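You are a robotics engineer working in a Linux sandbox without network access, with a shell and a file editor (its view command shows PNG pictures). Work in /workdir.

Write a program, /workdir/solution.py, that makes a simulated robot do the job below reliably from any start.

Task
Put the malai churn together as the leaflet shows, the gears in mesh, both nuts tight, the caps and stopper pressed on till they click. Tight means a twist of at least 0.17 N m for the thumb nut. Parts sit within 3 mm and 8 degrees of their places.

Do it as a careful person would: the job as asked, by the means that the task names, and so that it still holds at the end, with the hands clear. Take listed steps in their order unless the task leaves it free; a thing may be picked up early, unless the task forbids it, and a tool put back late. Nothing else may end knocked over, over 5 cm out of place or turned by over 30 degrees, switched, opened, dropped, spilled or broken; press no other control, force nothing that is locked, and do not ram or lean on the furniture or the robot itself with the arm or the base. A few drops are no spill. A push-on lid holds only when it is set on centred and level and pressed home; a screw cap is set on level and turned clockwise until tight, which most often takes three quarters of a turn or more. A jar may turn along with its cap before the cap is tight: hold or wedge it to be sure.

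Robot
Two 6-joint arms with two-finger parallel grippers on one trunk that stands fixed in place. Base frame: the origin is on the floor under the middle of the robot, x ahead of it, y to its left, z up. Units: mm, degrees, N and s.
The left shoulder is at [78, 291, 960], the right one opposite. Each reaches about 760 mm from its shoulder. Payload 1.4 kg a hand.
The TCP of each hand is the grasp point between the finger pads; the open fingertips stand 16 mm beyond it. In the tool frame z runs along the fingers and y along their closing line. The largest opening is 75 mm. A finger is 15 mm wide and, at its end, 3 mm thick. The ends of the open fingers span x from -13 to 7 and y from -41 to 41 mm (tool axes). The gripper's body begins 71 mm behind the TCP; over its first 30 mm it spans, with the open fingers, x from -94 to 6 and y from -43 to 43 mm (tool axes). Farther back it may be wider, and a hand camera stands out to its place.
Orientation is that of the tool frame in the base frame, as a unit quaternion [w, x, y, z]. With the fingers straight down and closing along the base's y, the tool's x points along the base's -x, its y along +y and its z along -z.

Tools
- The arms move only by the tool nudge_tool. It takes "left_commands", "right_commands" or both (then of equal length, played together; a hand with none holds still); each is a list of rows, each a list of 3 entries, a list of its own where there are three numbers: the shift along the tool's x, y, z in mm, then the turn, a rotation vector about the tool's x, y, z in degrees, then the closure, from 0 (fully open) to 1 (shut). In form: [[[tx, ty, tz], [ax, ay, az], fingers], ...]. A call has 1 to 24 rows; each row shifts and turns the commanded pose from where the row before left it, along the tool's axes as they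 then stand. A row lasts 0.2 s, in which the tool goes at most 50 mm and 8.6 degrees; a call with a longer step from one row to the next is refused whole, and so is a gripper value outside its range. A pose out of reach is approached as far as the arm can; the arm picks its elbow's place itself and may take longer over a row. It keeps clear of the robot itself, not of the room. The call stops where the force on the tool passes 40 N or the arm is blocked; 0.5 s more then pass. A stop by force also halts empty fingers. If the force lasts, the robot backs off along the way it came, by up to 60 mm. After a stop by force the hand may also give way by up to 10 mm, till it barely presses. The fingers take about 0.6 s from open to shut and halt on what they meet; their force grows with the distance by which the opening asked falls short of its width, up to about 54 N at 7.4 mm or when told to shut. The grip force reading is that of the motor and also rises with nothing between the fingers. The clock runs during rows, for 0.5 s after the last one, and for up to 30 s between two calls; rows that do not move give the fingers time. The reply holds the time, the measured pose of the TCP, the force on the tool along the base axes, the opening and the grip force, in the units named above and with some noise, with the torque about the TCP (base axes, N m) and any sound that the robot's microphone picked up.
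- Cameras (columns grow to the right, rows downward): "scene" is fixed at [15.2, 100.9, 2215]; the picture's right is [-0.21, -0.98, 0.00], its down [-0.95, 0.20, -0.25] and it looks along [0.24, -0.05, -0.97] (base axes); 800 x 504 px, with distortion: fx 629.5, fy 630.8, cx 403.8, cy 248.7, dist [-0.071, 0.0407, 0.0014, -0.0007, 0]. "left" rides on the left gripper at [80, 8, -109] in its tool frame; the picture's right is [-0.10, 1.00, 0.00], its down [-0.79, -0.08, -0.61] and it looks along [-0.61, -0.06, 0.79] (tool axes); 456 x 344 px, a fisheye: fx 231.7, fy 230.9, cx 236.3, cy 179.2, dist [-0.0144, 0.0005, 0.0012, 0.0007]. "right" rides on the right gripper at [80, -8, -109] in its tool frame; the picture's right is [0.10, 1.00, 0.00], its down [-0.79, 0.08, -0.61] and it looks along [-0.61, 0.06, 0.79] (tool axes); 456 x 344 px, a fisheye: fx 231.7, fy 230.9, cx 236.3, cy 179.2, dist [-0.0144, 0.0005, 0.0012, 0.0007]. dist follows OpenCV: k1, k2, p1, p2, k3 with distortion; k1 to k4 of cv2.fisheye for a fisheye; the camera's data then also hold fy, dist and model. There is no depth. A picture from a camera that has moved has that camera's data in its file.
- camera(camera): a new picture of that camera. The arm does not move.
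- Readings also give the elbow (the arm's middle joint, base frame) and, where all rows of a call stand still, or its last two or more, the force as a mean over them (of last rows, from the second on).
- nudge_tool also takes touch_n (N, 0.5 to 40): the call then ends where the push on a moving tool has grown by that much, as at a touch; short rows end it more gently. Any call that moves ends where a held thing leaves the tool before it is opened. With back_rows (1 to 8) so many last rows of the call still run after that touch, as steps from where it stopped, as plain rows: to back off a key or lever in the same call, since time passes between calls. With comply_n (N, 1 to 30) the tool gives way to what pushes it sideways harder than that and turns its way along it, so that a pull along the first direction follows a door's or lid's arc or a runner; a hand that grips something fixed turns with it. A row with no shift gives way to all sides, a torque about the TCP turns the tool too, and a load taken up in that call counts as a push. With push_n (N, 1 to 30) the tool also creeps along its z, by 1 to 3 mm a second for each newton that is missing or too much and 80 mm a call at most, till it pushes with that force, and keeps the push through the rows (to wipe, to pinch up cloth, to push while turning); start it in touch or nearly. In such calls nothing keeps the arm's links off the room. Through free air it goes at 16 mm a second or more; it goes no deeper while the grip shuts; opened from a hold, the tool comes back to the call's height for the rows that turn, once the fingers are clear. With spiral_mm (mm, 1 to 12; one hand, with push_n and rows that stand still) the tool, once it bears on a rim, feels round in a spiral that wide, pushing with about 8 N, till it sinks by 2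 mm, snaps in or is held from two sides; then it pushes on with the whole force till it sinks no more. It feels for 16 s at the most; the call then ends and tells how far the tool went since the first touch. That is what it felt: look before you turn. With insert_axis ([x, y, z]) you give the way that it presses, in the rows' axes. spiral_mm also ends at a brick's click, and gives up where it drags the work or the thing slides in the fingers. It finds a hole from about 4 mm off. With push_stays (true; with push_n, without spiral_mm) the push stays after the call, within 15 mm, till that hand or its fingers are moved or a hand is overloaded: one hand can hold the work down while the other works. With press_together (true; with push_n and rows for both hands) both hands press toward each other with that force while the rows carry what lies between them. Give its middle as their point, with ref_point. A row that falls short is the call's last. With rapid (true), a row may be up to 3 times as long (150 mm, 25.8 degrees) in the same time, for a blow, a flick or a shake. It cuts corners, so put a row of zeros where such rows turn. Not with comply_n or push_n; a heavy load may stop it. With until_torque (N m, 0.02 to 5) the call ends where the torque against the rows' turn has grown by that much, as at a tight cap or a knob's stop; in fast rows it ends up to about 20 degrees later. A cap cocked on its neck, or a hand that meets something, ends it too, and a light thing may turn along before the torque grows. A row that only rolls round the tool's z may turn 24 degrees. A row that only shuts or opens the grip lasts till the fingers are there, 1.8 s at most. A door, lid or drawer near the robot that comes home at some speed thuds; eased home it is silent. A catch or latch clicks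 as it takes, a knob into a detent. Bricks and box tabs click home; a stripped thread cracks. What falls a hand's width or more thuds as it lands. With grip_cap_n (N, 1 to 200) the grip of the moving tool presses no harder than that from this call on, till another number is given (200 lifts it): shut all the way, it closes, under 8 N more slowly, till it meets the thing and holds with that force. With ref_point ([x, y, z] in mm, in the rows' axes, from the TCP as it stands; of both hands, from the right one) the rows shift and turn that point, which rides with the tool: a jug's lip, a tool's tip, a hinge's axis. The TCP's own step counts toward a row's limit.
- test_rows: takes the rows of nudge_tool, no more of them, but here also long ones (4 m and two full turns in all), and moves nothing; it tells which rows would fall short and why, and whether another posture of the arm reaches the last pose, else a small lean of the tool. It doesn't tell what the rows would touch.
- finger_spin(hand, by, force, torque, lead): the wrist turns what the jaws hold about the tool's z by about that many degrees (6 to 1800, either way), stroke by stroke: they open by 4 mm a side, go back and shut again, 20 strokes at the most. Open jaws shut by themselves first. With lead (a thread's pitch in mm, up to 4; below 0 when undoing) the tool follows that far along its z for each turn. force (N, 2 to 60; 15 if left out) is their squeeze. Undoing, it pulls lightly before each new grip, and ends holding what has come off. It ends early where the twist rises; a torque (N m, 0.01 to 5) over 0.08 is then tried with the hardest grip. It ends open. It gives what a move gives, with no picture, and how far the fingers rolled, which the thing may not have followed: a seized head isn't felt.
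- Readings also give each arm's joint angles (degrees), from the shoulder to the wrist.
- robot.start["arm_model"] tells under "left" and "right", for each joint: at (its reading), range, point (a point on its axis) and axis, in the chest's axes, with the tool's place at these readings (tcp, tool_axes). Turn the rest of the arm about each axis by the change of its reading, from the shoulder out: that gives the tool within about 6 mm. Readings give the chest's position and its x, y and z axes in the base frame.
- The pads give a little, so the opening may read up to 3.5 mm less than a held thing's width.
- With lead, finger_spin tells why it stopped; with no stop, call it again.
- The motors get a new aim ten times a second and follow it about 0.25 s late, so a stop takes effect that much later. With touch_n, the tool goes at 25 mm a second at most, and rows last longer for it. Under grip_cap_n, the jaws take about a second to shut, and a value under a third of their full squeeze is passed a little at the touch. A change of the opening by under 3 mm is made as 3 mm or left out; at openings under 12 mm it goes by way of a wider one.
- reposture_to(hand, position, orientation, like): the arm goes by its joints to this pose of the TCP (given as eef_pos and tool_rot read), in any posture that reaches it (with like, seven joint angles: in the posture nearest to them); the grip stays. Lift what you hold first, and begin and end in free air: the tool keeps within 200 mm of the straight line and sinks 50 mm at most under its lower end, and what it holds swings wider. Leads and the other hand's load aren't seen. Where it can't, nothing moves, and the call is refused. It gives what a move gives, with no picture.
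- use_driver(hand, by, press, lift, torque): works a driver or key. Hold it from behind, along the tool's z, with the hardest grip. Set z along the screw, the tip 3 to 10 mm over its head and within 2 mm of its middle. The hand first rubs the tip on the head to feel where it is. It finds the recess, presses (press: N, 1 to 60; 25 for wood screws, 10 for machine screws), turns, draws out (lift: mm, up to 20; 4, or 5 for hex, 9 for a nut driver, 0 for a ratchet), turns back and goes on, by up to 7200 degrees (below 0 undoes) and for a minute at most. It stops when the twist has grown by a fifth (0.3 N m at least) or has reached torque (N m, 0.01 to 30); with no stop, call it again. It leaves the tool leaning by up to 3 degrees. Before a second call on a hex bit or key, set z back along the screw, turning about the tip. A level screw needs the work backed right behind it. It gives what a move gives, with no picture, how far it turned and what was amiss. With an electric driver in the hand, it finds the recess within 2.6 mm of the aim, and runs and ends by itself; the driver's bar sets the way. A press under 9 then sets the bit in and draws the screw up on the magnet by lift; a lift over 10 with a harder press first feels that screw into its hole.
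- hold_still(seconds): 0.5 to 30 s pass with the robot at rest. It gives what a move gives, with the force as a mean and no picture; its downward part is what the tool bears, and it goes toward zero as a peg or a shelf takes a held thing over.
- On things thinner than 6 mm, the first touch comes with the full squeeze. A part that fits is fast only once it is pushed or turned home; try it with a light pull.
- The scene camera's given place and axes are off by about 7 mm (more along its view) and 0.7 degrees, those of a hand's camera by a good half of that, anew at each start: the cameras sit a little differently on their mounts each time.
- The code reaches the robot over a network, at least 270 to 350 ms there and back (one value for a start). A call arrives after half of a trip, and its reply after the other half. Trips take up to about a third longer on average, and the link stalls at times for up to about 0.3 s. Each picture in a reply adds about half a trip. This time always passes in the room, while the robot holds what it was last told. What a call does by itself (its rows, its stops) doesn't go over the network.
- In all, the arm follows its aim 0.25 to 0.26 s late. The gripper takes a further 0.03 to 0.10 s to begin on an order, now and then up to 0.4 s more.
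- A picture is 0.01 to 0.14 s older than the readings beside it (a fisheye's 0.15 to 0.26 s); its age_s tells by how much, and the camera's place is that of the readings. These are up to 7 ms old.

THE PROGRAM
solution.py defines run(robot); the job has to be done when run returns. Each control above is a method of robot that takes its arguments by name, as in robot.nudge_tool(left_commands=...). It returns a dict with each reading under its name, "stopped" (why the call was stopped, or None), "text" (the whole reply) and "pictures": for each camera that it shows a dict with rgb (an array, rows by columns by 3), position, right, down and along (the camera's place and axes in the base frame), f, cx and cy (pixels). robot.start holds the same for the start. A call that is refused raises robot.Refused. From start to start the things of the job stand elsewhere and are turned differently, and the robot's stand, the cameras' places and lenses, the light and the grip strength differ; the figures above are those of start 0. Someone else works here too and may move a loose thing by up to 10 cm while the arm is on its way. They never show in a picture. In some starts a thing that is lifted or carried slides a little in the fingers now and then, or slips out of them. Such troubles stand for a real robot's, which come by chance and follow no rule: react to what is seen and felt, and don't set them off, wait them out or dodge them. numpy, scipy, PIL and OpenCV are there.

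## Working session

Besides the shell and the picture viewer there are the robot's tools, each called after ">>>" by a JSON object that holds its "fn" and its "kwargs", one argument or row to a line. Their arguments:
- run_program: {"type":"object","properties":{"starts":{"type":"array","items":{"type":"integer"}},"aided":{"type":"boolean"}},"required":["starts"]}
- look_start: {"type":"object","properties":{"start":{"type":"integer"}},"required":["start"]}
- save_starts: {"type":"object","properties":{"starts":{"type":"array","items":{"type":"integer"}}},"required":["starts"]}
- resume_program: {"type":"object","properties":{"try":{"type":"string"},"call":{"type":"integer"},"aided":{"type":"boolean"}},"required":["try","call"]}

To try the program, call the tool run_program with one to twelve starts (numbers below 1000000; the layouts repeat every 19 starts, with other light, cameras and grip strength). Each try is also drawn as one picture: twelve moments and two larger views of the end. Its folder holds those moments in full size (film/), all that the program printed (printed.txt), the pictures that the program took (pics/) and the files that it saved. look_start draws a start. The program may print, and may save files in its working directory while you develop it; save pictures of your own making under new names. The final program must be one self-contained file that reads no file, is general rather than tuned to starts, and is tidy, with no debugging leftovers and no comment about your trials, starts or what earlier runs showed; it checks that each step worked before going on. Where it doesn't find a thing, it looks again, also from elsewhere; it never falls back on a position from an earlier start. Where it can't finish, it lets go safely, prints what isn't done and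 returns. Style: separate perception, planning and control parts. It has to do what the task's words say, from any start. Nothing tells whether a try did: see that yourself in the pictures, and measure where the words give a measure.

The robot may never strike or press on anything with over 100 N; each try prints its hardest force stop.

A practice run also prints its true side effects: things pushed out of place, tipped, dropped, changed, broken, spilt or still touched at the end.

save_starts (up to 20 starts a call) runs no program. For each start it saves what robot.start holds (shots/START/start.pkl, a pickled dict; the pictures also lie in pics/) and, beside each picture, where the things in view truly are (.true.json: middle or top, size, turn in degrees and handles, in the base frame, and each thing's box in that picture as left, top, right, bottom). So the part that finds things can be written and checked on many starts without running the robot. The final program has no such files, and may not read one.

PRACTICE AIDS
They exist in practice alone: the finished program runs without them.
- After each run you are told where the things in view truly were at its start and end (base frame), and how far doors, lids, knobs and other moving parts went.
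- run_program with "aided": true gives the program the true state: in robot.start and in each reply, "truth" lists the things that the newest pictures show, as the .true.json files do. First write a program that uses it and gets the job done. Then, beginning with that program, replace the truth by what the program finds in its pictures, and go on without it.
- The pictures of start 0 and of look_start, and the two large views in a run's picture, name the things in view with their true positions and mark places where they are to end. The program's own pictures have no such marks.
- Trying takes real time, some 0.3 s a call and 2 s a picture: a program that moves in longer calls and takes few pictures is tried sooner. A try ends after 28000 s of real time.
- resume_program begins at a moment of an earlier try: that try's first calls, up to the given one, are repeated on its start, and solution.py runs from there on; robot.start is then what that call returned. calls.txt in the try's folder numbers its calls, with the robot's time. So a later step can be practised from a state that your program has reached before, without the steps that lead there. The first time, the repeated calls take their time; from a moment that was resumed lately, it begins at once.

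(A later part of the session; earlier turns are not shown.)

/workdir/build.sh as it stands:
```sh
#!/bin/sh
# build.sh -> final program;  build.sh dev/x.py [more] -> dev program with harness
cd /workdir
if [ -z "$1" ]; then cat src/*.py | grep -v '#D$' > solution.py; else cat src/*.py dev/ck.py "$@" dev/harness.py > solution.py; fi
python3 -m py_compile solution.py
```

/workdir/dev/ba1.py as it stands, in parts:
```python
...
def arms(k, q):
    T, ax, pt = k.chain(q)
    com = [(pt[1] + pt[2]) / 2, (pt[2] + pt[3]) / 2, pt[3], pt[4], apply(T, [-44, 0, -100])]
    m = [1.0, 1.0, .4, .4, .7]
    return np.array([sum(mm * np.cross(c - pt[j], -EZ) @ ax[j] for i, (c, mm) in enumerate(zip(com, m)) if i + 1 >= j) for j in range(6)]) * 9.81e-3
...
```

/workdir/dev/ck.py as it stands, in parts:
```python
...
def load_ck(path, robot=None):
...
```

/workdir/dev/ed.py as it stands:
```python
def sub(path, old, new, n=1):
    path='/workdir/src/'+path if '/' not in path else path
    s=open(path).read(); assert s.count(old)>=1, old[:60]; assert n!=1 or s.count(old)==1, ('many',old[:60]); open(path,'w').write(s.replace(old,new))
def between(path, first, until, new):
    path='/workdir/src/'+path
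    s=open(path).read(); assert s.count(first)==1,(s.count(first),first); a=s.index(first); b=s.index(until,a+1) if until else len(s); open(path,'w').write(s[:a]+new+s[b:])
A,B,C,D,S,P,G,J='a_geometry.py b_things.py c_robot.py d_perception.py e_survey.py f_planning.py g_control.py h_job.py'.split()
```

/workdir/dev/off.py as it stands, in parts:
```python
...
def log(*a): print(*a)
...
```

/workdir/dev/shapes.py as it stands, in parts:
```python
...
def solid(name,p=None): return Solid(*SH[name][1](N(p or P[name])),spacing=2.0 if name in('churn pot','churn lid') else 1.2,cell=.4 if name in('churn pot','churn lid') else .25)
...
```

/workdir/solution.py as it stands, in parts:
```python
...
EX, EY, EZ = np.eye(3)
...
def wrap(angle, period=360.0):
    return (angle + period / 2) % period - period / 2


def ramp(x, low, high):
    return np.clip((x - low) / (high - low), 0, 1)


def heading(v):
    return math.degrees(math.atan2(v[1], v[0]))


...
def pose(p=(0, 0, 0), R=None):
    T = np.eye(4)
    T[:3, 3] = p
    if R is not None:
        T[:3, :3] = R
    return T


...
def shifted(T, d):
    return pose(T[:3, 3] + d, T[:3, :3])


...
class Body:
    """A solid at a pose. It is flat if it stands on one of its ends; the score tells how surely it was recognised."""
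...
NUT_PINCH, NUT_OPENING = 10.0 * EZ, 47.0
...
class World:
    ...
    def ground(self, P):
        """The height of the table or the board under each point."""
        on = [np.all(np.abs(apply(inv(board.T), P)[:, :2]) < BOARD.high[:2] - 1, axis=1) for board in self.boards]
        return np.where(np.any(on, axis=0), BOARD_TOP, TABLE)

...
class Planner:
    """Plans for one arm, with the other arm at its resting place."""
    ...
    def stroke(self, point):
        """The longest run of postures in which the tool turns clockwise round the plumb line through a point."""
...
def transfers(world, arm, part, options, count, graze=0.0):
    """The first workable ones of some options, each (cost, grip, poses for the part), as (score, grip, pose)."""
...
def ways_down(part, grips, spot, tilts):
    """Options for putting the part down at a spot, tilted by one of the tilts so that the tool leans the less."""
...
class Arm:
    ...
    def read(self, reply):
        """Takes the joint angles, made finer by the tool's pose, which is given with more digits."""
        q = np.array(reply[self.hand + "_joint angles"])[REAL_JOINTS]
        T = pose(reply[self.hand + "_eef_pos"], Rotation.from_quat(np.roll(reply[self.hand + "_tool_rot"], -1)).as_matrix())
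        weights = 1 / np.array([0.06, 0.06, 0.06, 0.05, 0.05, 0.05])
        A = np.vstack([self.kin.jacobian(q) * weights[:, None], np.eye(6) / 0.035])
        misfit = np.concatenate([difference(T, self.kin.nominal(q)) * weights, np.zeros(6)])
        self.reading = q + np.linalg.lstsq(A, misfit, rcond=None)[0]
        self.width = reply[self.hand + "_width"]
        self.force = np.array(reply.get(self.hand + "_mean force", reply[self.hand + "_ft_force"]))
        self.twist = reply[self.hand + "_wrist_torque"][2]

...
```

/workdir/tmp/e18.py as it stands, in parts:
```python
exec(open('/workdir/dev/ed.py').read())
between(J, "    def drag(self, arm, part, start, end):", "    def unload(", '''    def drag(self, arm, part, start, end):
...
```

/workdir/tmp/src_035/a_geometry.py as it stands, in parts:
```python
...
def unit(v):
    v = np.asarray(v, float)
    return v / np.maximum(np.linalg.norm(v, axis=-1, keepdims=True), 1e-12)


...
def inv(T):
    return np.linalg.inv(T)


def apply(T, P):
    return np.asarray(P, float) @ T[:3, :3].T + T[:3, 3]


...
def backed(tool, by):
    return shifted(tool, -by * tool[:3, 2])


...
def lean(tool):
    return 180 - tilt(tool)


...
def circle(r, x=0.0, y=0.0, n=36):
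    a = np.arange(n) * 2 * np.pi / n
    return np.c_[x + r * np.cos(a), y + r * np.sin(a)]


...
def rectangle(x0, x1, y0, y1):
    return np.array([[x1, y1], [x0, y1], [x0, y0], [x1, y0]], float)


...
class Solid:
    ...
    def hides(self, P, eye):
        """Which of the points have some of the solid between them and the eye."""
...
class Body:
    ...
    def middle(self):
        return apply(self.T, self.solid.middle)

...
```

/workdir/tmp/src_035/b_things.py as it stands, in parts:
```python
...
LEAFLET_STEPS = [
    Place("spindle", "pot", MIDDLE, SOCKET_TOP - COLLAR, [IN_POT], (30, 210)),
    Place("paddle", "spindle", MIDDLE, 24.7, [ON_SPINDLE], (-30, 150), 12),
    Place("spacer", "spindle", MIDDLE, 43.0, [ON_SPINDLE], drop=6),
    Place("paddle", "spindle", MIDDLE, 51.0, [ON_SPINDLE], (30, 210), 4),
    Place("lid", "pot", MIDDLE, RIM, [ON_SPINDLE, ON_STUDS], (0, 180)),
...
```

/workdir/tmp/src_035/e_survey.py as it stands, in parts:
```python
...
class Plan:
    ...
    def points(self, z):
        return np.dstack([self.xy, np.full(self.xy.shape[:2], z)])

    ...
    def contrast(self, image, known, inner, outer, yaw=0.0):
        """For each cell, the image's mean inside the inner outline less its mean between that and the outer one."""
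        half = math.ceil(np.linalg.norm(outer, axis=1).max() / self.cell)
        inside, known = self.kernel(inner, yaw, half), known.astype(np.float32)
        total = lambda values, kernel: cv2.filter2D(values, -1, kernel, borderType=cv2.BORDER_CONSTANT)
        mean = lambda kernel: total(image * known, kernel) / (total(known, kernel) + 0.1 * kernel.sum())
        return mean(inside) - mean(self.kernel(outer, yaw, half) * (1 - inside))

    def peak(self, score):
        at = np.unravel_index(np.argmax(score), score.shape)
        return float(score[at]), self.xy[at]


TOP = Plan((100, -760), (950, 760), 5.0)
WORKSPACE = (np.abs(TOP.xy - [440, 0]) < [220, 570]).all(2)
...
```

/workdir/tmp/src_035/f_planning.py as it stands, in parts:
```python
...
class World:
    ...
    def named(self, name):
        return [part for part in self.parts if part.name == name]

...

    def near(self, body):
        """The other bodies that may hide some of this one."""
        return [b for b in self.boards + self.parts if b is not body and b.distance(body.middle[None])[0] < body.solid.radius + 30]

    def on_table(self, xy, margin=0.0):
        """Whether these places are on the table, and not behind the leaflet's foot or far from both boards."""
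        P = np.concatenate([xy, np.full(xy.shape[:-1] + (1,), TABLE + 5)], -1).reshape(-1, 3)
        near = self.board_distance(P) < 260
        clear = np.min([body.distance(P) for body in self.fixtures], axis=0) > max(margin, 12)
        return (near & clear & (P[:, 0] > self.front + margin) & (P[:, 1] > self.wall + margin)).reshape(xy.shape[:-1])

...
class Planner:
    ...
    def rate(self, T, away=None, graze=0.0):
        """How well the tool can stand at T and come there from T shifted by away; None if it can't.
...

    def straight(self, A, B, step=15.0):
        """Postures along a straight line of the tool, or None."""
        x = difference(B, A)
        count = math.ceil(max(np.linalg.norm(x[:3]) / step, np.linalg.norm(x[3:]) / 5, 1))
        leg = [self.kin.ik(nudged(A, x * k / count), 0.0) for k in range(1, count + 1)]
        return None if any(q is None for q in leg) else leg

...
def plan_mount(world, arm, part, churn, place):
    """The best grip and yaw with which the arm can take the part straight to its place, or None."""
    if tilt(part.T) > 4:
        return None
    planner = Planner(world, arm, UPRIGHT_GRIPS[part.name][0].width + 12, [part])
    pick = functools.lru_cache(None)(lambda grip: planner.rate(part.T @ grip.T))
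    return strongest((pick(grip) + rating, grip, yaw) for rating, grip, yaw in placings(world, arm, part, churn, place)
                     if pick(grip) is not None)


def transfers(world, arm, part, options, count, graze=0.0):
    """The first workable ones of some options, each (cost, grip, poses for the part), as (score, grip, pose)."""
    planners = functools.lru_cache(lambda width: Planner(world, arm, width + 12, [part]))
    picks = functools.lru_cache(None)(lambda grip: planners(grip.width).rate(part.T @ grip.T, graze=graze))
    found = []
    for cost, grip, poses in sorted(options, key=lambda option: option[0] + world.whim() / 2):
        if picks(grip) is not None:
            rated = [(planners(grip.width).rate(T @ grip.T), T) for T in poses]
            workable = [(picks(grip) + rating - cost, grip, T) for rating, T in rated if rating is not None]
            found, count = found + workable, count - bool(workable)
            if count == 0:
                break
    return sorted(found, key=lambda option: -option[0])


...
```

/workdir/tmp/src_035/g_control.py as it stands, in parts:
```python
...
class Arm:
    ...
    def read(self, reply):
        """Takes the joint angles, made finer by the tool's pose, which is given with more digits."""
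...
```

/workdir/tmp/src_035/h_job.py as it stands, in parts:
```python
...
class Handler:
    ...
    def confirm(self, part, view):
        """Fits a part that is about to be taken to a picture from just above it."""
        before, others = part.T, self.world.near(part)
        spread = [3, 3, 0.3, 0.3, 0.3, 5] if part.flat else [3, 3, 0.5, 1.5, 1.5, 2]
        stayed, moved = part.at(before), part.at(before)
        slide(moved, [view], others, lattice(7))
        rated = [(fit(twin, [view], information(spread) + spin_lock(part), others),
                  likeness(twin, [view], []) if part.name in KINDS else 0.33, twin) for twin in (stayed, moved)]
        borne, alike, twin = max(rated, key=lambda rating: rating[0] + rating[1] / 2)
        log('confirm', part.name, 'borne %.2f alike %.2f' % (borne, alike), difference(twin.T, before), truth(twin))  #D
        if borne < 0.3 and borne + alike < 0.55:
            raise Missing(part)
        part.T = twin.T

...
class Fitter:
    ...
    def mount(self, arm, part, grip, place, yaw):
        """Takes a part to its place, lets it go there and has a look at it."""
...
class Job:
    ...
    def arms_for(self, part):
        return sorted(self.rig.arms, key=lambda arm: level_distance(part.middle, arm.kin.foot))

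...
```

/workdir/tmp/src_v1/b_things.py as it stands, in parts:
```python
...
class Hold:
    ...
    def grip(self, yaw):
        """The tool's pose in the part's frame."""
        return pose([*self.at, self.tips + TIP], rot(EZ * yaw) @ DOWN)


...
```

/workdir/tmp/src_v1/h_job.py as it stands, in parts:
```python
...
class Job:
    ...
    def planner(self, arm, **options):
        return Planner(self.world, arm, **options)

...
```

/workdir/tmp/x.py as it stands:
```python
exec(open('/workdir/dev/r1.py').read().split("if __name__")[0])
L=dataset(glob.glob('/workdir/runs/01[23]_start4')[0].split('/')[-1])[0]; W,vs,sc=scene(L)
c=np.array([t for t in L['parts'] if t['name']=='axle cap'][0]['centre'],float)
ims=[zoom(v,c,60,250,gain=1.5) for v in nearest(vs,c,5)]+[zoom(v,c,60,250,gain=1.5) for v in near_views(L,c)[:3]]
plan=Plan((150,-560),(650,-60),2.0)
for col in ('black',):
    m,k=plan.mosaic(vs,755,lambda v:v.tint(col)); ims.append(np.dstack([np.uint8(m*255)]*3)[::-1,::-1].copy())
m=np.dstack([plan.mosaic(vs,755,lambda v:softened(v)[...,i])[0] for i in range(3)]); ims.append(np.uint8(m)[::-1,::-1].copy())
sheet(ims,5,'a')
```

```bash
cd /workdir; cat src/e_survey.py
```

```text
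# ======================================================================================================
# Perception: the table from above
# ======================================================================================================

class Plan:
    """A level grid, seen from above: rows run along x, columns along y."""

    def __init__(self, low, high, cell):
        self.cell = cell
        self.xy = np.stack(np.meshgrid(*(np.arange(a, b, cell) for a, b in zip(low, high)), indexing="ij"), -1)

    def points(self, z):
        return np.dstack([self.xy, np.full(self.xy.shape[:2], z)])

    def mosaic(self, views, z, image_of):
        """The median of the views' images laid out on the level z, and where any of them is valid and not NaN."""
        layers = [np.full(self.xy.shape[:2], np.inf)]
        for view in views:
            uv = view.project(self.points(z))
            layers.append(np.where(view.shows(uv), sample(image_of(view), uv), np.inf))
        layers = np.sort(layers, axis=0)
        count = np.isfinite(layers).sum(0)
        middle = np.take_along_axis(layers, np.array([(count - 1) // 2, count // 2]), 0).mean(0)
        return np.where(count > 0, middle, 0).astype(np.float32), count > 0

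    def kernel(self, outline, yaw, half):
        """A mask, half cells to each side, of an outline turned by yaw."""
        corners = np.rint((outline @ rot(EZ * yaw)[:2, :2].T / self.cell + half)[:, ::-1] * 16).astype(np.int32)
        return cv2.fillPoly(np.zeros((2 * half + 1,) * 2, np.uint8), [corners], 1, shift=4).astype(np.float32)

    def contrast(self, image, known, inner, outer, yaw=0.0):
        """For each cell, the image's mean inside the inner outline less its mean between that and the outer one."""
        half = math.ceil(np.linalg.norm(outer, axis=1).max() / self.cell)
        inside, known = self.kernel(inner, yaw, half), known.astype(np.float32)
        total = lambda values, kernel: cv2.filter2D(values, -1, kernel, borderType=cv2.BORDER_CONSTANT)
        mean = lambda kernel: total(image * known, kernel) / (total(known, kernel) + 0.1 * kernel.sum())
        return mean(inside) - mean(self.kernel(outer, yaw, half) * (1 - inside))

    def peak(self, score):
        at = np.unravel_index(np.argmax(score), score.shape)
        return float(score[at]), self.xy[at]


TOP = Plan((100, -760), (950, 760), 5.0)
WORKSPACE = (np.abs(TOP.xy - [440, 0]) < [220, 570]).all(2)


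def colour_cast(views):
    """How warm the bare table looks to a camera; much of the workspace is bare, and the rest is mostly warmer."""
    warm, known = TOP.mosaic(views, TABLE, warmth)
    return float(np.quantile(warm[known & WORKSPACE], 0.3))


def find_board(views, side):
    """The wooden board on that side of the robot (1 left, -1 right)."""
    wood, known = TOP.mosaic(views, BOARD_TOP, woodness)
    shapes, here = (rectangle(-140, 140, -125, 125), rectangle(-165, 165, -150, 150)), WORKSPACE & (side * TOP.xy[..., 1] > 60)
    _, xy, yaw = strongest((*TOP.peak(TOP.contrast(wood, known, *shapes, yaw) * here), yaw) for yaw in range(-40, 41, 4))
    return Body("board", BOARD, upright([*xy, TABLE], yaw))


def table_colour(views, boards):
    """The colour of the bare table, sampled behind the boards and between them; it serves as the camera's white."""
    a, b = (board.T[:3, 3] for board in boards)
    P = [(a + b) / 2 + [x, y, 0] for x in range(-140, 141, 20) for y in range(-120, 121, 20) if math.hypot(x, y) > 90]
    P = np.array([p for p in P if min(board.distance(p[None])[0] for board in boards) > 20])
    seen = [sample(view.light, view.project(P)[:, None])[view.shows(view.project(P)), 0] for view in views]
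    seen = np.vstack(seen)
    return np.median(seen / seen.sum(1, keepdims=True), axis=0) * np.median(seen.sum(1))


def find_table_edges(views, boards):
    """The x of the table's front edge and the y of its right edge, where the wall is."""
    bare, known = TOP.mosaic(views, TABLE, lambda view: view.tint("table"))
    x, y = TOP.xy[:, 0, 0], TOP.xy[0, :, 1]
    middle, right = np.mean([board.T[:2, 3] for board in boards], axis=0), boards[1].T[1, 3] - 140

    def onset(profile, places, allowed):
        rise = np.convolve(profile, np.r_[np.ones(8), -np.ones(8)], "same")
        return float(places[np.argmax(np.where(allowed, rise, -np.inf))])

    across, along = (y > right - 60) & (y < middle[1] + 300), np.abs(x - middle[0]) < 140
    front = onset(bare[:, across].mean(1), x, x < middle[0] - 100)
    return front, onset(bare[along].sum(0) / (known[along].sum(0) + 1), y, y < right)


def find_leaflet(views, boards):
    """The leaflet, found by its pale foot behind the boards."""
    pale, known = TOP.mosaic(views, TABLE + 3, lambda view: view.tint("paper"))
    shapes = rectangle(0, 40, -210, 210), rectangle(-35, 40, -230, 230)
    behind = TOP.xy[..., 0] > min(board.T[0, 3] for board in boards)
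    _, xy, yaw = strongest((*TOP.peak(TOP.contrast(pale, known, *shapes, yaw) * behind), yaw) for yaw in range(-30, 31, 2))
    return Body("leaflet", LEAFLET, upright([*xy, TABLE], yaw))


def find_pot(views, low, high, lidded=False):
    """The pot or the lid on it, sought between two corners, with the share of its edges that the views bear out."""
    plan = Plan(low, high, 2.0)
    if lidded:
        teal = plan.mosaic(views, TABLE + RIM + LID_TOP, lambda view: view.tint("teal"))
        _, xy = plan.peak(plan.contrast(*teal, circle(59), circle(75)))
        body = Body("lid", SOLIDS["lid"], upright([*xy, TABLE + RIM]))
    else:
        steep = plan.mosaic(views, TABLE + RIM, steepness)
        _, xy = plan.peak(sum(plan.contrast(*steep, circle(r), circle(70)) * r * r * sign for r, sign in ((60.5, 1), (52.5, -1))))
        body = Body("pot", SOLIDS["pot"], upright([*xy, TABLE]))
    views = nearest(views, [*xy, TABLE + RIM], 5)
    slide(body, views, [], lattice(12))
    fit(body, views, information([5, 5, 0.3, 0.2, 0.2, 0.01]), reaches=(6, 4, 3))
    _, body = strongest((support(twin, views, reach=3), twin) for twin in map(body.turned, range(0, 180, 3)))
    return fit(body, views, information([3, 3, 0.3, 0.2, 0.2, 3]), reaches=(3, 3, 2, 2)), body


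def find_spindle(views, boards):
    """The spindle and its holder near a corner of a board, with the share of their edges that the views bear out."""
    found = []
    for board, x, y in itertools.product(boards, (-HOLDER[0], HOLDER[0]), (-HOLDER[1], HOLDER[1])):
        holder, spindle = (Body(name, SOLIDS[name], board.T @ upright([x, y, 10])) for name in ("holder", "spindle"))
        score = fit(spindle, nearest(views, spindle.middle, 5), information([2, 2, 0.2, 0.2, 0.2, 0.1]), [holder, spindle],
                    riders=[holder])
        found.append((score, spindle, holder))
    return strongest(found)


def nearest(views, point, count, reach=math.inf):
    """The nearest views that show a point and what is round it."""
    around = np.asarray(point) + 12 * np.array([0 * EX, EX, -EX, EY, -EY])
    distance = lambda view: np.linalg.norm(view.T[:3, 3] - point)
    return sorted((v for v in views if distance(v) < reach and v.shows(v.project(around)).all()), key=distance)[:count]


# ======================================================================================================
# Perception: telling the parts and how they lie
# ======================================================================================================

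FLAT = information([4, 4, 0.3, 0.3, 0.3, 15])  # the weights of guesses for a part that stands, and for any other
LOOSE = information([4, 4, 1.5, 10, 10, 15])


def blanked(image, view, bodies):
    """The image with NaN where the bodies are."""
    mask = np.zeros(image.shape, np.uint8)
    for body in bodies:
        X = apply(inv(view.T) @ body.T, body.solid.points[::3])
        if X[:, 2].min() > 0:
            fill_hull(mask, view.pixels(X), 1)
    return np.where(cv2.dilate(mask, np.ones((3, 3), np.uint8)), np.float32("nan"), image)


def sightings(views, world, name=None):
    """Places where the views show something new that is like the named part, or like anything; the clearest first."""
    plan, patch, scores = Plan((60, -700), (850, 700), 2.5), KINDS[name].patch if name else 12, []
    images = {view: blanked(view.tint(KINDS[name].colour) if name else steepness(view), view, world.parts) for view in views}
    for level in (BOARD_TOP + 5, TABLE + 5):
        image, known = plan.mosaic(views, level, images.get)
        scores.append(plan.contrast(image, known, circle(patch), circle(1.3 * patch + 14)) * known)
    off_board = world.board_distance(plan.points(TABLE + 5))
    shade = ramp(level_distance(plan.xy, world.named("pot")[0].middle), 85, 70)
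    score = np.where(off_board < 0, scores[0], np.maximum(*scores)) * world.on_table(plan.xy)
    score *= (1 - 0.5 * ramp(off_board, 50, 150)) * (1 - 0.6 * shade)
    for _ in range(8):
        clarity, xy = plan.peak(score)
        if clarity > 0.08:
            yield np.array([*xy, BOARD_TOP + 5])
        score[level_distance(plan.xy, xy) < patch + 9] = 0


def centred(spot, views, name):
    """The middle of the part's coloured patch at a spot."""
    kind, reach = KINDS[name], SOLIDS[name].radius
    plan = Plan(spot[:2] - 1.6 * reach, spot[:2] + 1.6 * reach, max(1.0, reach / 20))
    tint, _ = plan.mosaic(views, spot[2], lambda view: view.tint(kind.colour))
    xy = spot[:2]
    for _ in range(4):
        weights = tint * (np.linalg.norm(plan.xy - xy, axis=2) < 1.1 * reach)
        xy = (np.tensordot(weights, plan.xy, 2) + xy) / (weights.sum() + 1)
    return np.array([*xy, spot[2]])


def ways_to_lie(name, spot, world):
    """The part in each pose in which it may rest at a spot, with the heights by which that pose may be off."""
    kind, solid = KINDS[name], SOLIDS[name]
    faces = [rot(EZ * yaw) @ rot(EX * flip) for yaw in kind.yaws for flip in (0, 180)[:1 if kind.two_faced else 2]]
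    sides = [rot(EZ * yaw) @ R for R in kind.sides for yaw in range(0, 180 if kind.two_faced else 360, 20)]
    for level, R in itertools.product(set(world.ground(spot + lattice(1) * 7)), faces + sides):
        T = pose([*(spot - R @ kind.centre)[:2], level - (solid.points @ R[2]).min()], R)
        yield Body(name, solid, T, abs(R[2, 2]) > 0.999), (0,)
    for outward, face, angle in itertools.product(world.ledges(spot, solid.radius), faces, kind.leans):
        R = rot(np.cross(EZ, outward) * angle) @ face
        P = apply(pose(spot - R @ kind.centre, R), solid.points)
        yield Body(name, solid, pose(spot - R @ kind.centre + EZ * (world.ground(P) - P[:, 2]).max(), R), False), (-5, -2.5, 0, 2.5)


def likeness(body, views, others):
    """How well the body's silhouette covers its colour in the views (0 to 1)."""
    both, either, into = 0.0, 1.0, inv(body.T)
    steps = np.linspace(-1, 1, 27)
    disc = np.array([(a, b) for a in steps for b in steps if a * a + b * b <= 1])
    for view in views:
        eye = view.T[:3, 3]
        distance = np.linalg.norm(body.middle - eye)
        uv = view.project(body.middle) + disc * (body.solid.radius + 4) * view.focal / distance
        uv = uv[view.shows(uv)]
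        if len(uv):
            ends = eye + view.rays(uv) * (distance + body.solid.radius)
            covered = body.solid.hides(apply(into, ends), apply(into, eye))
            tint = sample(view.tint(KINDS[body.name].colour), uv[:, None])[:, 0]
            for other in others:
                tint[other.solid.hides(apply(inv(other.T), ends), apply(inv(other.T), eye)) & ~covered] = 0
            both, either = both + tint @ covered, either + np.maximum(tint, covered).sum()
    return both / either


def hollowness(body, views):
    """How much darker the body's holes look than their rims (-1 to 1)."""
    total = 0.0
    for view, (z, r) in itertools.product(views, KINDS[body.name].holes):
        facing = unit(view.T[:3, 3] - apply(body.T, EZ * z)) @ body.T[:3, 2] * (1 if z else -1)
        rings = np.array([np.c_[circle(radius, n=12), np.full(12, z)] for radius in (r / 2, r + 1.7)])
        hole, rim = np.log(sample(view.light, view.project(apply(body.T, rings))).mean(2) + 50)
        total += ramp(facing, 0.2, 0.6) * np.clip(np.quantile(rim, 0.3) - np.median(hole), -1, 1)
    return total / len(views)


def overturned(body):
    return body.at(body.T @ pose(2 * KINDS[body.name].centre, rot(EX * 180)))


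def recognise(name, spot, views, world):
    """The named part as it best fits the views at a spot."""
    kind, spot = KINDS[name], centred(spot, views, name)
    parts = [part for part in world.parts if part.distance(spot[None])[0] < SOLIDS[name].radius + 20]
    others, guesses = parts + world.boards, []

    def merit(body):
        afloat = ramp(abs(world.ground_gap(body)), 1.5, 7)
        return likeness(body, views, parts) / 3 + 0.12 * (hollowness(body, views) - afloat) + 0.03 * body.flat

    def fitted(body, reaches=(4, 3, 3, 2, 2)):
        borne = fit(body, views, FLAT if body.flat else LOOSE, others, reaches)
        return 2 / 3 * borne + merit(body), body

    for body, heights in ways_to_lie(name, spot, world):
        guesses.append((slide(body, views, others, lattice(9, heights)) + merit(body), body))
    guesses = [body for _, body in sorted(guesses, key=lambda guess: -guess[0])]
    score, body = strongest(map(fitted, guesses[:6] + [body for body in guesses[6:] if body.flat][:2]))
    if not body.flat and not kind.two_faced:
        score, body = strongest([(score, body), fitted(overturned(body))])
    if kind.twins:
        _, twin = strongest((support(twin, views, others), twin) for twin in map(body.turned, kind.twins))
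        body.T = twin.T
        score, _ = fitted(body, (2, 2))
    body = overturned(body) if kind.two_faced and tilt(body.T) > 90 else body
    body.score = score
    return body


# ======================================================================================================
# Perception: the part in the hand, and the churn as it grows
# ======================================================================================================

def fit_held(view, body, spread, guess=None):
    """Fits a body in the hand, which may be off by spread across, between and down the fingers' pads."""
    closing = view.tool[:3, 1]
    across = unit(np.cross(EZ, closing))
    axes = np.array([across, closing, np.cross(across, closing)]).T
    weight = information(spread, axes, body.T[:3, :3] @ view.held.grip.pinch) + spin_lock(body)
    return fit(body, [view], weight, (), (3, 2, 2), guess, slop=VIEW_SLOP / 10)


def best_shifted(view, axis, angles, shifts, doubt):
    """The part in the hand, turned about its pinched point and shifted as suits the picture best; less is likelier."""
    body = view.held.body_at(view.tool)
    pinch = apply(body.T, view.held.grip.pinch)
    turned = [(angle, body.at(pose(pinch, rot(axis * angle)) @ pose(-pinch) @ body.T)) for angle in angles]
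    costs = doubt * np.linalg.norm(shifts, axis=1)
    return strongest((slide(twin, [view], [], shifts, costs) - doubt * abs(angle) / 2, twin) for angle, twin in turned)[1]


def see_taken(view):
    """Fits a part that has just been gripped; it may have been pushed or turned on the ground. Returns the share borne out."""
    held = view.held
    across = unit(np.cross(EZ, view.tool[:3, 1]))
    angles = [0] if is_round(held.body) and tilt(held.origin) < 4 else range(-12, 13, 3)
    twins = held.body_at(view.tool), best_shifted(view, EZ, angles, np.outer(np.arange(-9, 9.1, 0.5), across), 0.006)
    held.borne, twin = strongest((fit_held(view, twin, [2, 0.4, 0.35, 0.5, 0.7, 3]), twin) for twin in twins)
    log(' taken %.2f' % held.borne, difference(inv(view.tool) @ twin.T, held.T), 'off grip', difference(inv(view.tool) @ twin.T, inv(held.grip.T)), truth(twin))  #D
    held.body.T = twin.T
    held.T = held.anchor = inv(view.tool) @ twin.T
    return held.borne


def see_held(view):
    """Fits the part in the hand anew; it may have slid along the fingers, swung or turned. Returns the share borne out."""
    held, closing = view.held, view.tool[:3, 1]
    twin = held.body_at(view.tool)
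    borne = fit_held(view, twin, [0.2, 0.3, 1.0, 0.4, 0.6, 1.3], view.tool @ held.anchor)
    if borne < max(0.8 * held.borne, 0.3):
        shifts = np.outer(np.arange(-10, 14.1, 0.5), unit(closing * closing[2] - EZ))
        axes = [closing] + [twin.T[:3, 2]] * (not is_round(held.body))
        rivals = [best_shifted(view, axis, range(-24, 25, 3), shifts, 0.006) for axis in axes]
        score, rival = strongest((fit_held(view, rival, [0.7, 0.3, 1.5, 0.5, 2, 3]), rival) for rival in rivals)
        if score - 0.004 * np.linalg.norm(difference(rival.T, twin.T)[3:]) > max(0.3, borne + 0.12):
            log(' SLID', '%.2f %.2f' % (borne, score), difference(rival.T, twin.T))  #D
            borne, twin, held.anchor = score, rival, inv(view.tool) @ rival.T
    log(' held %.2f' % borne, difference(inv(view.tool) @ twin.T, held.T), truth(twin))  #D
    held.body.T, held.T, held.borne = twin.T, inv(view.tool) @ twin.T, (held.borne + borne) / 2
    return borne


def is_round(body):
    return body.name in KINDS and len(KINDS[body.name].yaws) == 1


def spin_lock(body):
    """A weight that keeps a round part from being turned about its own axis."""
    return information([1e3, 1e3, 1e3, 1e3, 1e3, 0.1 if is_round(body) else 1e3], body.T[:3, :3])


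class Churn:
    """The pot with the parts that are on it so far."""

    def __init__(self, pot):
        self.parts, self.hosts, self.filled, self.views = [pot], {}, {}, []

    def __getitem__(self, name):
        return next((part for part in self.parts if part.name == name), None)

    def add(self, part, place):
        self.parts.append(part)
        self.hosts[part], self.filled[place], self.views, part.score = self[place.host], part, [], 1.0

    def remove(self, place):
        part = self.filled.pop(place)
        self.parts.remove(part)
        del self.hosts[part]

    def borne_by(self, host):
        return [body for part in self.hosts if self.hosts[part] is host for body in (part, *self.borne_by(part))]

    def seat(self, place, yaw, above=0.0):
        return self[place.host].T @ upright((*place.xy, place.z + above), yaw)

    def mouth(self, place, k, yaw, above=0.0):
        host, top, _ = place.mouths[k]
        return pose(apply(self[host].T, (*place.xy, top + above)), self.seat(place, yaw)[:3, :3])

    def relocate(self, found):
        """Moves the whole churn to where the pot or its lid has been found anew."""
        old = self[found.name].T
        T = min((found.T, found.turned(180).T), key=lambda T: abs(difference(T, old)[5]))
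        move(self.parts, T @ inv(old))
        self.views = []

    def follow_nut(self, view, before, after, turned):
        """Finds the churn again after a nut has been taken from before to after, and turned clockwise by that much."""
        lid, shift = self["lid"], (after - before) * [1, 1, 0]
        twins = [lid.at(upright(before + shift, -angle) @ pose(-before) @ lid.T) for angle in range(0, round(turned) + 4, 2)]
        _, twin = strongest((slide(twin, [view], [], lattice(3)), twin) for twin in twins)
        move(self.parts, twin.T @ inv(lid.T))
        self.views = []

    def hover(self, place, yaw):
        """Where a part waits over its place, clear of the whole churn."""
        top = max(apply(part.T, part.solid.points)[:, 2].max() for part in self.parts)
        return self.mouth(place, 0, yaw, max(33.0, top + 12 - self.mouth(place, 0, yaw)[2, 3]))

    def yaws(self, place):
        """The yaws that suit a place; for the small gear, those at which its teeth fall between the crank's."""
        if place.name != "gear":
            return place.yaws
        crank, spindle = self["crank"].T, self["spindle"].T
        line = heading(spindle[:3, 3] - crank[:3, 3])
        clash = lambda yaw: abs(wrap((heading(crank[:3, 0]) - line) * 26 / 360 + (heading(spindle[:3, 0]) + yaw - line) / 36 - 0.5, 1))
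        return sorted(place.yaws, key=clash)[:2]

    def refit(self, body, views, weight, guess=None, riders=(), reaches=(3, 2, 2)):
        before = body.T
        score = fit(body, views, weight, self.parts, reaches, guess, riders)
        move([part for part in self.borne_by(body) if part not in riders], body.T @ inv(before))
        return score

    def check(self, part, place, views):
        """How well the views bear out a part where it is thought to be, and how well and where else on its way there."""
        others, free = [body for body in self.parts if body is not part], 3 * (len(views) > 1)
        seated = part.at(part.T)
        slide(seated, views, others, lattice(free))
        shifts = lattice(free, np.arange(2, self.mouth(place, 0, 0, 4)[2, 3] - part.T[2, 3], 1.5))
        twins = map(part.turned, [0] if is_round(part) else range(-16, 17, 4))
        _, raised = strongest((slide(twin, views, others, shifts), twin) for twin in twins)
        scores = (fit(seated, views, information([1, 1, 0.7, 0.7, 0.7, 4]) + spin_lock(part), others, (3, 2, 2)),
                  fit(raised, views, information([1, 1, 1.5, 5, 5, 5]) + spin_lock(part), others, (3, 2, 2)))
        log('CHECK', part.name, len(views), '%.2f %.2f' % scores, difference(seated.T, part.T)[[2, 5]], difference(raised.T, part.T), truth(part))  #D
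        return *scores, raised

    def fit_pot(self, view, reaches):
        pot, lid = self["pot"], self["lid"]
        level = upright((*pot.T[:2, 3], TABLE), heading(pot.T[:3, 0]))
        return self.refit(pot, [view], information([4, 4, 1, 0.3, 0.3, 4]), level, [lid] if lid else [], reaches), pot.T

    def see(self, view):
        """Fits the pot, the lid and the spindle to a new picture. Tells whether the churn is seen there."""
        pot, lid, spindle = self["pot"], self["lid"], self["spindle"]
        if lid:
            centred_pot = lid.T @ upright(-EZ * RIM, 180 * (lid.T[:3, 0] @ pot.T[:3, 0] < 0))
            move([pot, *(nut for nut in self.parts if nut.name == "nut")], centred_pot @ inv(pot.T))
        top, before = lid or pot, pot.T
        borne, T = self.fit_pot(view, (4, 3, 2, 2))
        if borne < 0.45:
            move(self.parts, before @ inv(pot.T))
            _, twin = strongest((slide(twin, [view], [], lattice(14)), twin) for twin in map(top.turned, range(-20, 21, 4)))
            move(self.parts, twin.T @ inv(top.T))
            score, found = self.fit_pot(view, (4, 3, 2, 2))
            log(' pot sought %.2f %.2f' % (borne, score), difference(found, before))  #D
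            borne, T = (score, found) if score > max(0.33, borne + 0.08) else (borne, T)
        move(self.parts, (T if borne > 0.25 else before) @ inv(pot.T))
        if borne <= 0.25:
            log(' POT UNSEEN %.2f' % borne)  #D
            return False
        move(self.views, pot.T @ inv(before))
        self.views = (self.views if lid else self.views[:1] + self.views[1:][-1:])[-2:] + [view]
        log(' pot %.2f' % borne, difference(pot.T, before), pot.T[:3, 3])  #D
        if lid:
            self.refit(lid, self.views, information([0.4, 0.4, 0.2, 0.1, 0.1, 0.4]))
            log(' lid', difference(inv(pot.T) @ lid.T, pose()))  #D
        if spindle:
            self.see_spindle(0 if self["bush"] else 3 if lid else 7)
        return True

    def see_spindle(self, play):
        """Fits the spindle, whose top can lean by play to any side. It is thought to stay unless the views tell otherwise."""
        lid, spindle, lever = self["lid"], self["spindle"], SPINDLE_TOP - PIVOT
        base = lid.T @ pose(-EZ * RIM) if lid else self["pot"].T
        group, pivot = [spindle, *self.borne_by(spindle)], apply(base, EZ * (SOCKET_TOP - COLLAR + PIVOT))
        top, before = pivot + lever * base[:3, 2], apply(spindle.T, EZ * SPINDLE_TOP)
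        leaning = lambda to: pose(pivot, swing(spindle.T[:3, 2], unit(to - pivot)) @ spindle.T[:3, :3]) @ pose(-EZ * PIVOT)
        move(group, leaning(top) @ inv(spindle.T))
        shifts = np.array([shift for shift in lattice(play) if np.linalg.norm(shift) <= play])
        scores = -2.0 * ramp(level_distance(top + shifts, before), 0.7, 3.5)
        for view, body in itertools.product(self.views, group):
            edges = edges_of(body, view, [part for part in self.parts if part is not body])
            if edges is not None:
                scores = scores + edges.match(shifts, (edges.points[:, 2] - pivot[2]) / lever)
        move(group, leaning(top + shifts[np.argmax(scores)]) @ inv(spindle.T))
        self.refit(spindle, self.views, information([0.3, 0.3, 0.2, 0.35, 0.35, 1.5], None, PIVOT * EZ))
        log(' spindle', 'yaw %.1f' % heading((inv(base) @ spindle.T)[:3, 0]), 'top', (apply(spindle.T, EZ * SPINDLE_TOP) - top)[:2], shifts[np.argmax(scores)][:2], truth(spindle)[-24:])  #D
```

```bash
cd /workdir; grep -n "\.near(" src/*.py; cat > tmp/e19.py <<'EOF'
exec(open('/workdir/dev/ed.py').read())
between(P, "    def near(self, body):", "    def on_table(", '''    def others(self, part):
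        return [body for body in self.boards + self.parts if body is not part]

    def hidden(self, part, eye):
        """The share of a part that other parts hide from the eye."""
        P = apply(part.T, part.solid.points[::len(part.solid.points) // 20 + 1])
        P = P + 2 * unit(eye - P)
        behind = [body.solid.hides(apply(inv(body.T), P), apply(inv(body.T), eye))
                  for body in self.parts if body is not part and body.middle[2] > part.middle[2] + 10]
        return np.any(behind, axis=0).mean()

''')
sub(P, '''    def straight(self, A, B, step=15.0):''', '''    def rate_grip(self, part, grip, graze=0.0):
        """Likewise for taking a part by a grip, which is the better the more of it the camera sees on the way in."""
        T = part.T @ grip.T
        rating, eye = self.rate(T, graze=graze), apply(backed(T, 30), self.arm.mount[:3, 3])
        return None if rating is None else rating - 15 * self.world.hidden(part, eye)

    def straight(self, A, B, step=15.0):''')
sub(P, "lambda grip: planner.rate(part.T @ grip.T))", "lambda grip: planner.rate_grip(part, grip))")
sub(P, "lambda grip: planners(grip.width).rate(part.T @ grip.T, graze=graze))", "lambda grip: planners(grip.width).rate_grip(part, grip, graze))")
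sub(J, '''        """Fits a part that is about to be taken to a picture from just above it."""
        before, others = part.T, self.world.near(part)
''', '''        """Fits a part that is about to be taken to a picture from just above it; if it is hidden, the grip must tell."""
        if self.world.hidden(part, view.T[:3, 3]) > 0.6:
            log('confirm', part.name, 'HIDDEN')  #D
            return
        before, others = part.T, self.world.others(part)
''')
EOF
python3 tmp/e19.py; cat > tmp/q16.py <<'EOF'
exec(open('/workdir/dev/off.py').read())
import time, glob
for ckp in ('ck_923', 'ck_942', 'ck_998'):
    job = load_ck(f'/workdir/runs/035_start66/{ckp}.pkl', None)
    world = job.world; part = world.named('axle cap')[0]; world.setbacks = 0
    for arm in job.arms_for(part):
        t = time.time(); plan = plan_mount(world, arm, part, job.churn, LEAFLET_STEPS[-1])
        if plan:
            T = part.T @ plan[1].T; eye = apply(backed(T, 30), arm.mount[:3, 3])
            print(ckp, arm.hand, plan[0], lean(T), world.hidden(part, eye), eye, time.time() - t)
        else: print(ckp, arm.hand, None)
    print('was hidden', world.hidden(part, apply(job.rig.arms[0].T, job.rig.arms[0].mount[:3, 3])))
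# hidden share in ordinary plans
for run in ('035_start57', '035_start63', '035_start60'):
    cks = [l.split()[-5] for l in open(f'/workdir/runs/{run}/log.txt') if '=====' in l]
    out = []
    for k, c in enumerate(cks):
        job = load_ck(f'/workdir/runs/{run}/{c}.pkl', None); world = job.world; place = LEAFLET_STEPS[k]
        for part in [p for p in world.named(place.name) if p not in job.churn.parts][:1]:
            for arm in job.arms_for(part):
                plan = plan_mount(world, arm, part, job.churn, place)
                if plan:
                    out.append((place.name, round(world.hidden(part, apply(backed(part.T @ plan[1].T, 30), arm.mount[:3, 3])), 2))); break
    print(run, out)
EOF
time python3 tmp/q16.py | sed 's/np.float64//g'
```

```text
src/h_job.py:190:        before, others = part.T, self.world.near(part)
ck_923 left 13.605834854584876 12.949899935648887 0.0 [294.67  73.41 913.09] 0.3312203884124756
ck_923 right None
was hidden 1.0
ck_942 left 13.587728501296864 12.964277987563634 0.0 [294.77  73.66 913.04] 0.33152294158935547
ck_942 right None
was hidden 1.0
ck_998 left 13.709341923316874 12.930375499016122 0.0 [292.76  76.97 913.03] 0.3391561508178711
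ck_998 right 5.029553492809685 12.9129234038069 0.0 [361.94  69.92 898.79] 0.2359910011291504
was hidden 1.0Traceback (most recent call last):
  File "/workdir/tmp/q16.py", line 21, in <module>
    plan = plan_mount(world, arm, part, job.churn, place)
  File "/workdir/src/f_planning.py", line 270, in plan_mount
    return strongest((pick(grip) + rating, grip, yaw) for rating, grip, yaw in placings(world, arm, part, churn, place)
                     if pick(grip) is not None)
  File "/workdir/src/a_geometry.py", line 115, in strongest
    return max(options, key=lambda option: option[0], default=None)
  File "/workdir/src/f_planning.py", line 270, in <genexpr>
    return strongest((pick(grip) + rating, grip, yaw) for rating, grip, yaw in placings(world, arm, part, churn, place)
                                                                               ~~~~~~~~^^^^^^^^^^^^^^^^^^^^^^^^^^^^^^^^
  File "/workdir/src/f_planning.py", line 259, in placings
    rated[key] = planner.rate(seat @ grip.T, away)
                 ~~~~~~~~~~~~^^^^^^^^^^^^^^^^^^^^^
  File "/workdir/src/f_planning.py", line 141, in rate
    if room < 1.0 - graze or body_clearance(T) < 12 and not self.arm.admits(high, q):
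                                                            ~~~~~~~~~~~~~~~^^^^^^^^^
  File "/workdir/src/g_control.py", line 118, in admits
    return "no clear posture" not in self.rig.robot.test_rows(**{self.hand + "_commands": rows})["text"]
                                     ^^^^^^^^^^^^^^^^^^^^^^^^
AttributeError: 'NoneType' object has no attribute 'test_rows'

real	0m8.935s
user	0m8.848s
sys	0m0.672s
```

```bash
cd /workdir; sed -i 's/^import time, glob/import time, glob\nArm.admits = lambda *a: True/' tmp/q16.py; python3 tmp/q16.py | sed 's/np.float64//g' | tail -3; python3 -c "
import numpy as np; print(np.any([], axis=0).mean())"; ./build.sh; wc solution.py; awk 'length > 125 {print FILENAME": "FNR": "length}' solution.py | wc -l; awk 'length > 130 {print FNR": "$0}' solution.py; grep -n "log(\|truth\|traceback\|#D\|open(" solution.py
```

```text
035_start57 [('spindle', (0.0)), ('spacer', (0.0)), ('lid', (0.0)), ('ring', (0.0)), ('bush', (0.0)), ('stopper', (0.0)), ('nut', (0.0)), ('nut', (0.0)), ('crank', (0.0)), ('spindle cap', (0.0))]
035_start63 [('spindle', (0.0)), ('spacer', (0.0)), ('lid', (0.0)), ('ring', (0.0)), ('bush', (0.0)), ('nut', (0.0)), ('nut', (0.0)), ('crank', (0.0)), ('gear', (0.0)), ('spindle cap', (0.0)), ('axle cap', (0.0))]
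035_start60 [('spindle', (0.0)), ('spacer', (0.0)), ('lid', (0.0)), ('ring', (0.0)), ('bush', (0.0)), ('stopper', (0.0)), ('nut', (0.0)), ('nut', (0.0)), ('gear', (0.0)), ('spindle cap', (0.0))]
0.0
  2865  17934 143319 solution.py
13
677:             "white": ramp(bright, 0.1, 0.3) * dull * ramp(u, 0.005, 0.015), "paper": ramp(grey, 0.5, 0.65) * ramp(u, 0.01, 0.02) * dull,
678:             "grey": ramp(soft_u + soft_v, 0.008, 0.02) * dull * ramp(bright, -0.9, -0.6), "table": ramp(np.abs(soft_u), 0.024, 0.012)}
1175:         yield Body(name, solid, pose(spot - R @ kind.centre + EZ * (world.ground(P) - P[:, 2]).max(), R), False), (-5, -2.5, 0, 2.5)
1355:         clash = lambda yaw: abs(wrap((heading(crank[:3, 0]) - line) * 26 / 360 + (heading(spindle[:3, 0]) + yaw - line) / 36 - 0.5, 1))
1748:     return next(filter(None, (transfers(world, arm, part, ways_down(part, grips, spot, tilts), count, graze) for spot in spots)), [])
2682:         strokes = [(arm, Planner(self.world, arm, NUT_OPENING, [nut]).stroke(apply(nut.T, NUT_PINCH))) for arm in self.rig.arms[::-1]]
669:    bright = np.log((grey + 0.03) / (cv2.resize(cv2.medianBlur(small, 25), grey.shape[::-1]) / np.float32(200) + 0.03))
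700:    grey = np.log(softened(view).mean(2) + 30)
1204:        hole, rim = np.log(sample(view.light, view.project(apply(body.T, rings))).mean(2) + 50)
1803:                plans.append((math.log(count) - np.linalg.norm(shift) / 30 + world.whim() / 4, start, end))
```

```bash
cd /workdir; cat > dev/unused.py <<'EOF'
"""unused locals, unused globals/attributes, undefined names in solution.py"""
import ast, builtins, symtable, re, collections
src = open('/workdir/solution.py').read(); tree = ast.parse(src)
for f in ast.walk(tree):
    if isinstance(f, ast.FunctionDef):
        st = {n.id for n in ast.walk(f) if isinstance(n, ast.Name) and isinstance(n.ctx, ast.Store)} | {a.arg for a in f.args.args}
        ld = {n.id for n in ast.walk(f) if isinstance(n, ast.Name) and isinstance(n.ctx, ast.Load)}
        u = st - ld - {'_', 'self'}
        if u: print('unused local', f.name, u)
top = symtable.symtable(src, 's', 'exec'); defined = {s.get_name() for s in top.get_symbols() if s.is_assigned() or s.is_imported() or s.is_namespace()}
def walk(t):
    for s in t.get_symbols():
        if s.is_global() and s.is_referenced() and s.get_name() not in defined and not hasattr(builtins, s.get_name()): print('undefined', t.get_name(), s.get_name())
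    for c in t.get_children(): walk(c)
walk(top)
loads = collections.Counter(n.id for n in ast.walk(tree) if isinstance(n, ast.Name) and isinstance(n.ctx, ast.Load))
print('unused globals', [d for d in defined if not loads[d]])
attr_l = {n.attr for n in ast.walk(tree) if isinstance(n, ast.Attribute) and isinstance(n.ctx, ast.Load)}
attr_s = {n.attr for n in ast.walk(tree) if isinstance(n, ast.Attribute) and isinstance(n.ctx, ast.Store)}
meths = {m.name for c in ast.walk(tree) if isinstance(c, ast.ClassDef) for m in c.body if isinstance(m, ast.FunctionDef)}
print('unused attrs', attr_s - attr_l, 'unused methods', meths - attr_l - {'__init__', '__getitem__'})
EOF
python3 dev/unused.py
```

```text
unused globals []
unused attrs {'force'} unused methods set()
```

```bash
cd /workdir; awk 'length > 125 && length <= 130 {print FNR": "$0}' solution.py; cat > tmp/e20.py <<'EOF'
exec(open('/workdir/dev/ed.py').read())
sub(G, '''reply[self.hand + "_ft_force"]))\n''', '''reply[self.hand + "_ft_force"]))  #D\n''')
sub(D, '''            "white": ramp(bright, 0.1, 0.3) * dull * ramp(u, 0.005, 0.015), "paper": ramp(grey, 0.5, 0.65) * ramp(u, 0.01, 0.02) * dull,
            "grey": ramp(soft_u + soft_v, 0.008, 0.02) * dull * ramp(bright, -0.9, -0.6), "table": ramp(np.abs(soft_u), 0.024, 0.012)}''',
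'''            "white": ramp(bright, 0.1, 0.3) * dull * ramp(u, 0.005, 0.015),
            "paper": ramp(grey, 0.5, 0.65) * ramp(u, 0.01, 0.02) * dull,
            "grey": ramp(soft_u + soft_v, 0.008, 0.02) * dull * ramp(bright, -0.9, -0.6),
            "table": ramp(np.abs(soft_u), 0.024, 0.012)}''')
sub(S, '''        P = apply(pose(spot - R @ kind.centre, R), solid.points)
        yield Body(name, solid, pose(spot - R @ kind.centre + EZ * (world.ground(P) - P[:, 2]).max(), R), False), (-5, -2.5, 0, 2.5)''',
'''        T = pose(spot - R @ kind.centre, R)
        P = apply(T, solid.points)
        yield Body(name, solid, shifted(T, EZ * (world.ground(P) - P[:, 2]).max()), False), (-5, -2.5, 0, 2.5)''')
sub(S, '''        clash = lambda yaw: abs(wrap((heading(crank[:3, 0]) - line) * 26 / 360 + (heading(spindle[:3, 0]) + yaw - line) / 36 - 0.5, 1))
        return sorted(place.yaws, key=clash)[:2]''',
'''        teeth = (heading(crank[:3, 0]) - line) * 26 / 360 + (heading(spindle[:3, 0]) - line) * 10 / 360
        return sorted(place.yaws, key=lambda yaw: abs(wrap(teeth + yaw * 10 / 360 - 0.5, 1)))[:2]''')
sub(P, '''    return next(filter(None, (transfers(world, arm, part, ways_down(part, grips, spot, tilts), count, graze) for spot in spots)), [])''',
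'''    plans = (transfers(world, arm, part, ways_down(part, grips, spot, tilts), count, graze) for spot in spots)
    return next(filter(None, plans), [])''')
sub(J, '''        strokes = [(arm, Planner(self.world, arm, NUT_OPENING, [nut]).stroke(apply(nut.T, NUT_PINCH))) for arm in self.rig.arms[::-1]]''',
'''        strokes = [(arm, Planner(self.world, arm, NUT_OPENING, [nut]).stroke(apply(nut.T, NUT_PINCH)))
                   for arm in self.rig.arms[::-1]]''')
EOF
python3 tmp/e20.py; grep -n "yaws(place)\|\.yaws(" src/*.py | cut -c1-140
```

```text
1041:     shapes, here = (rectangle(-140, 140, -125, 125), rectangle(-165, 165, -150, 150)), WORKSPACE & (side * TOP.xy[..., 1] > 60)
1089:         _, xy = plan.peak(sum(plan.contrast(*steep, circle(r), circle(70)) * r * r * sign for r, sign in ((60.5, 1), (52.5, -1))))
1265:     """Fits a part that has just been gripped; it may have been pushed or turned on the ground. Returns the share borne out."""
1407:         """Fits the spindle, whose top can lean by play to any side. It is thought to stay unless the views tell otherwise."""
1824:     return max(*middles, reaches.max() - 15, 400) - 400 + 290 - min(*middles, reaches.min() + 30, studs[:, 0].min() + 35, 290)
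2393:         """Takes the tool from a little before T to there, a point of it finely if there is a slack. If stopped, it draws back."""
2609:         """Presses on a part's top with the fingertips, astride the spindle if that runs through it. Tells whether it clicked."""
src/f_planning.py:254:    seats = {yaw: churn.seat(place, yaw, place.drop) for yaw in churn.yaws(place)}
src/h_job.py:440:        yaw = self.churn.yaws(place)[0]
```

```bash
cd /workdir; cat > tmp/e21.py <<'EOF'
exec(open('/workdir/dev/ed.py').read())
sub(S, '''    shapes, here = (rectangle(-140, 140, -125, 125), rectangle(-165, 165, -150, 150)), WORKSPACE & (side * TOP.xy[..., 1] > 60)''',
'''    shapes = rectangle(-140, 140, -125, 125), rectangle(-165, 165, -150, 150)
    here = WORKSPACE & (side * TOP.xy[..., 1] > 60)''')
sub(S, '''        _, xy = plan.peak(sum(plan.contrast(*steep, circle(r), circle(70)) * r * r * sign for r, sign in ((60.5, 1), (52.5, -1))))''',
'''        outer, inner = (plan.contrast(*steep, circle(r), circle(70)) * r * r for r in (60.5, 52.5))
        _, xy = plan.peak(outer - inner)''')
sub(S, '''"""Fits a part that has just been gripped; it may have been pushed or turned on the ground. Returns the share borne out."""''',
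'''"""Fits a part that has just been gripped, and perhaps pushed or turned by that. Returns the share borne out."""''')
sub(S, '''"""Fits the spindle, whose top can lean by play to any side. It is thought to stay unless the views tell otherwise."""''',
'''"""Fits the spindle, whose top can lean by play to any side; it stays unless the views tell otherwise."""''')
sub(P, '''    return max(*middles, reaches.max() - 15, 400) - 400 + 290 - min(*middles, reaches.min() + 30, studs[:, 0].min() + 35, 290)''',
'''    too_far = max(*middles, reaches.max() - 15, 400) - 400
    return too_far + 290 - min(*middles, reaches.min() + 30, studs[:, 0].min() + 35, 290)''')
sub(J, '''"""Takes the tool from a little before T to there, a point of it finely if there is a slack. If stopped, it draws back."""''',
'''"""Takes the tool the last way to T, a point of it finely if there is a slack. If stopped, it draws back."""''')
sub(J, '''"""Presses on a part's top with the fingertips, astride the spindle if that runs through it. Tells whether it clicked."""''',
'''"""Presses on a part with the fingertips, astride the spindle if that runs through it. Tells whether it clicked."""''')
EOF
python3 tmp/e21.py; ./build.sh dev/none.py && timeout 400 python3 dev/replay.py 035_start60; grep "=====\|TROUBLE\|EXCEP\|Error\|SCREWED" tmp/replay/log.txt | cut -c1-100
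```

```text
The churn is put together.
[139 30s] ===== spindle ck_139 rss 292 wall 28
[189 31s] ===== paddle ck_189 rss 292 wall 29
[244 34s] ===== spacer ck_244 rss 292 wall 31
[274 35s] ===== paddle ck_274 rss 292 wall 32
[330 38s] ===== lid ck_330 rss 292 wall 35
[367 40s] ===== ring ck_367 rss 292 wall 37
[396 41s] ===== bush ck_396 rss 292 wall 39
[441 43s] ===== stopper ck_441 rss 292 wall 40
[472 44s] ===== nut ck_472 rss 292 wall 42
[691 51s] SCREWED True 
[691 51s] ===== nut ck_691 rss 292 wall 48
[885 55s] SCREWED True 
[885 55s] ===== crank ck_885 rss 292 wall 53
[941 60s] ===== gear ck_941 rss 292 wall 57
[970 61s] ===== spindle cap ck_970 rss 292 wall 59
[995 63s] ===== axle cap ck_995 rss 292 wall 60
```

```bash
cd /workdir; ./build.sh; python3 dev/unused.py; grep -n "[^.]log(\|truth\|traceback\|#D\|open(\|pickle" solution.py; cp solution.py tmp/final_036.py; rm -rf tmp/src_036; cp -r src tmp/src_036; tail -12 solution.py; md5sum solution.py
```

```text
unused globals []
unused attrs set() unused methods set()
                print("While leaving:", trouble)


def run(robot):
    job, steps = Job(robot), list(LEAFLET_STEPS)
    try:
        if job.begin():
            while steps and job.do(steps[0]):
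                steps.pop(0)
    finally:
        job.leave()
        print("Not fitted: " + ", ".join(place.name for place in steps) if steps else "The churn is put together.")
b3a9e5691b9bdc264cdc750b703bc0dc  solution.py
```

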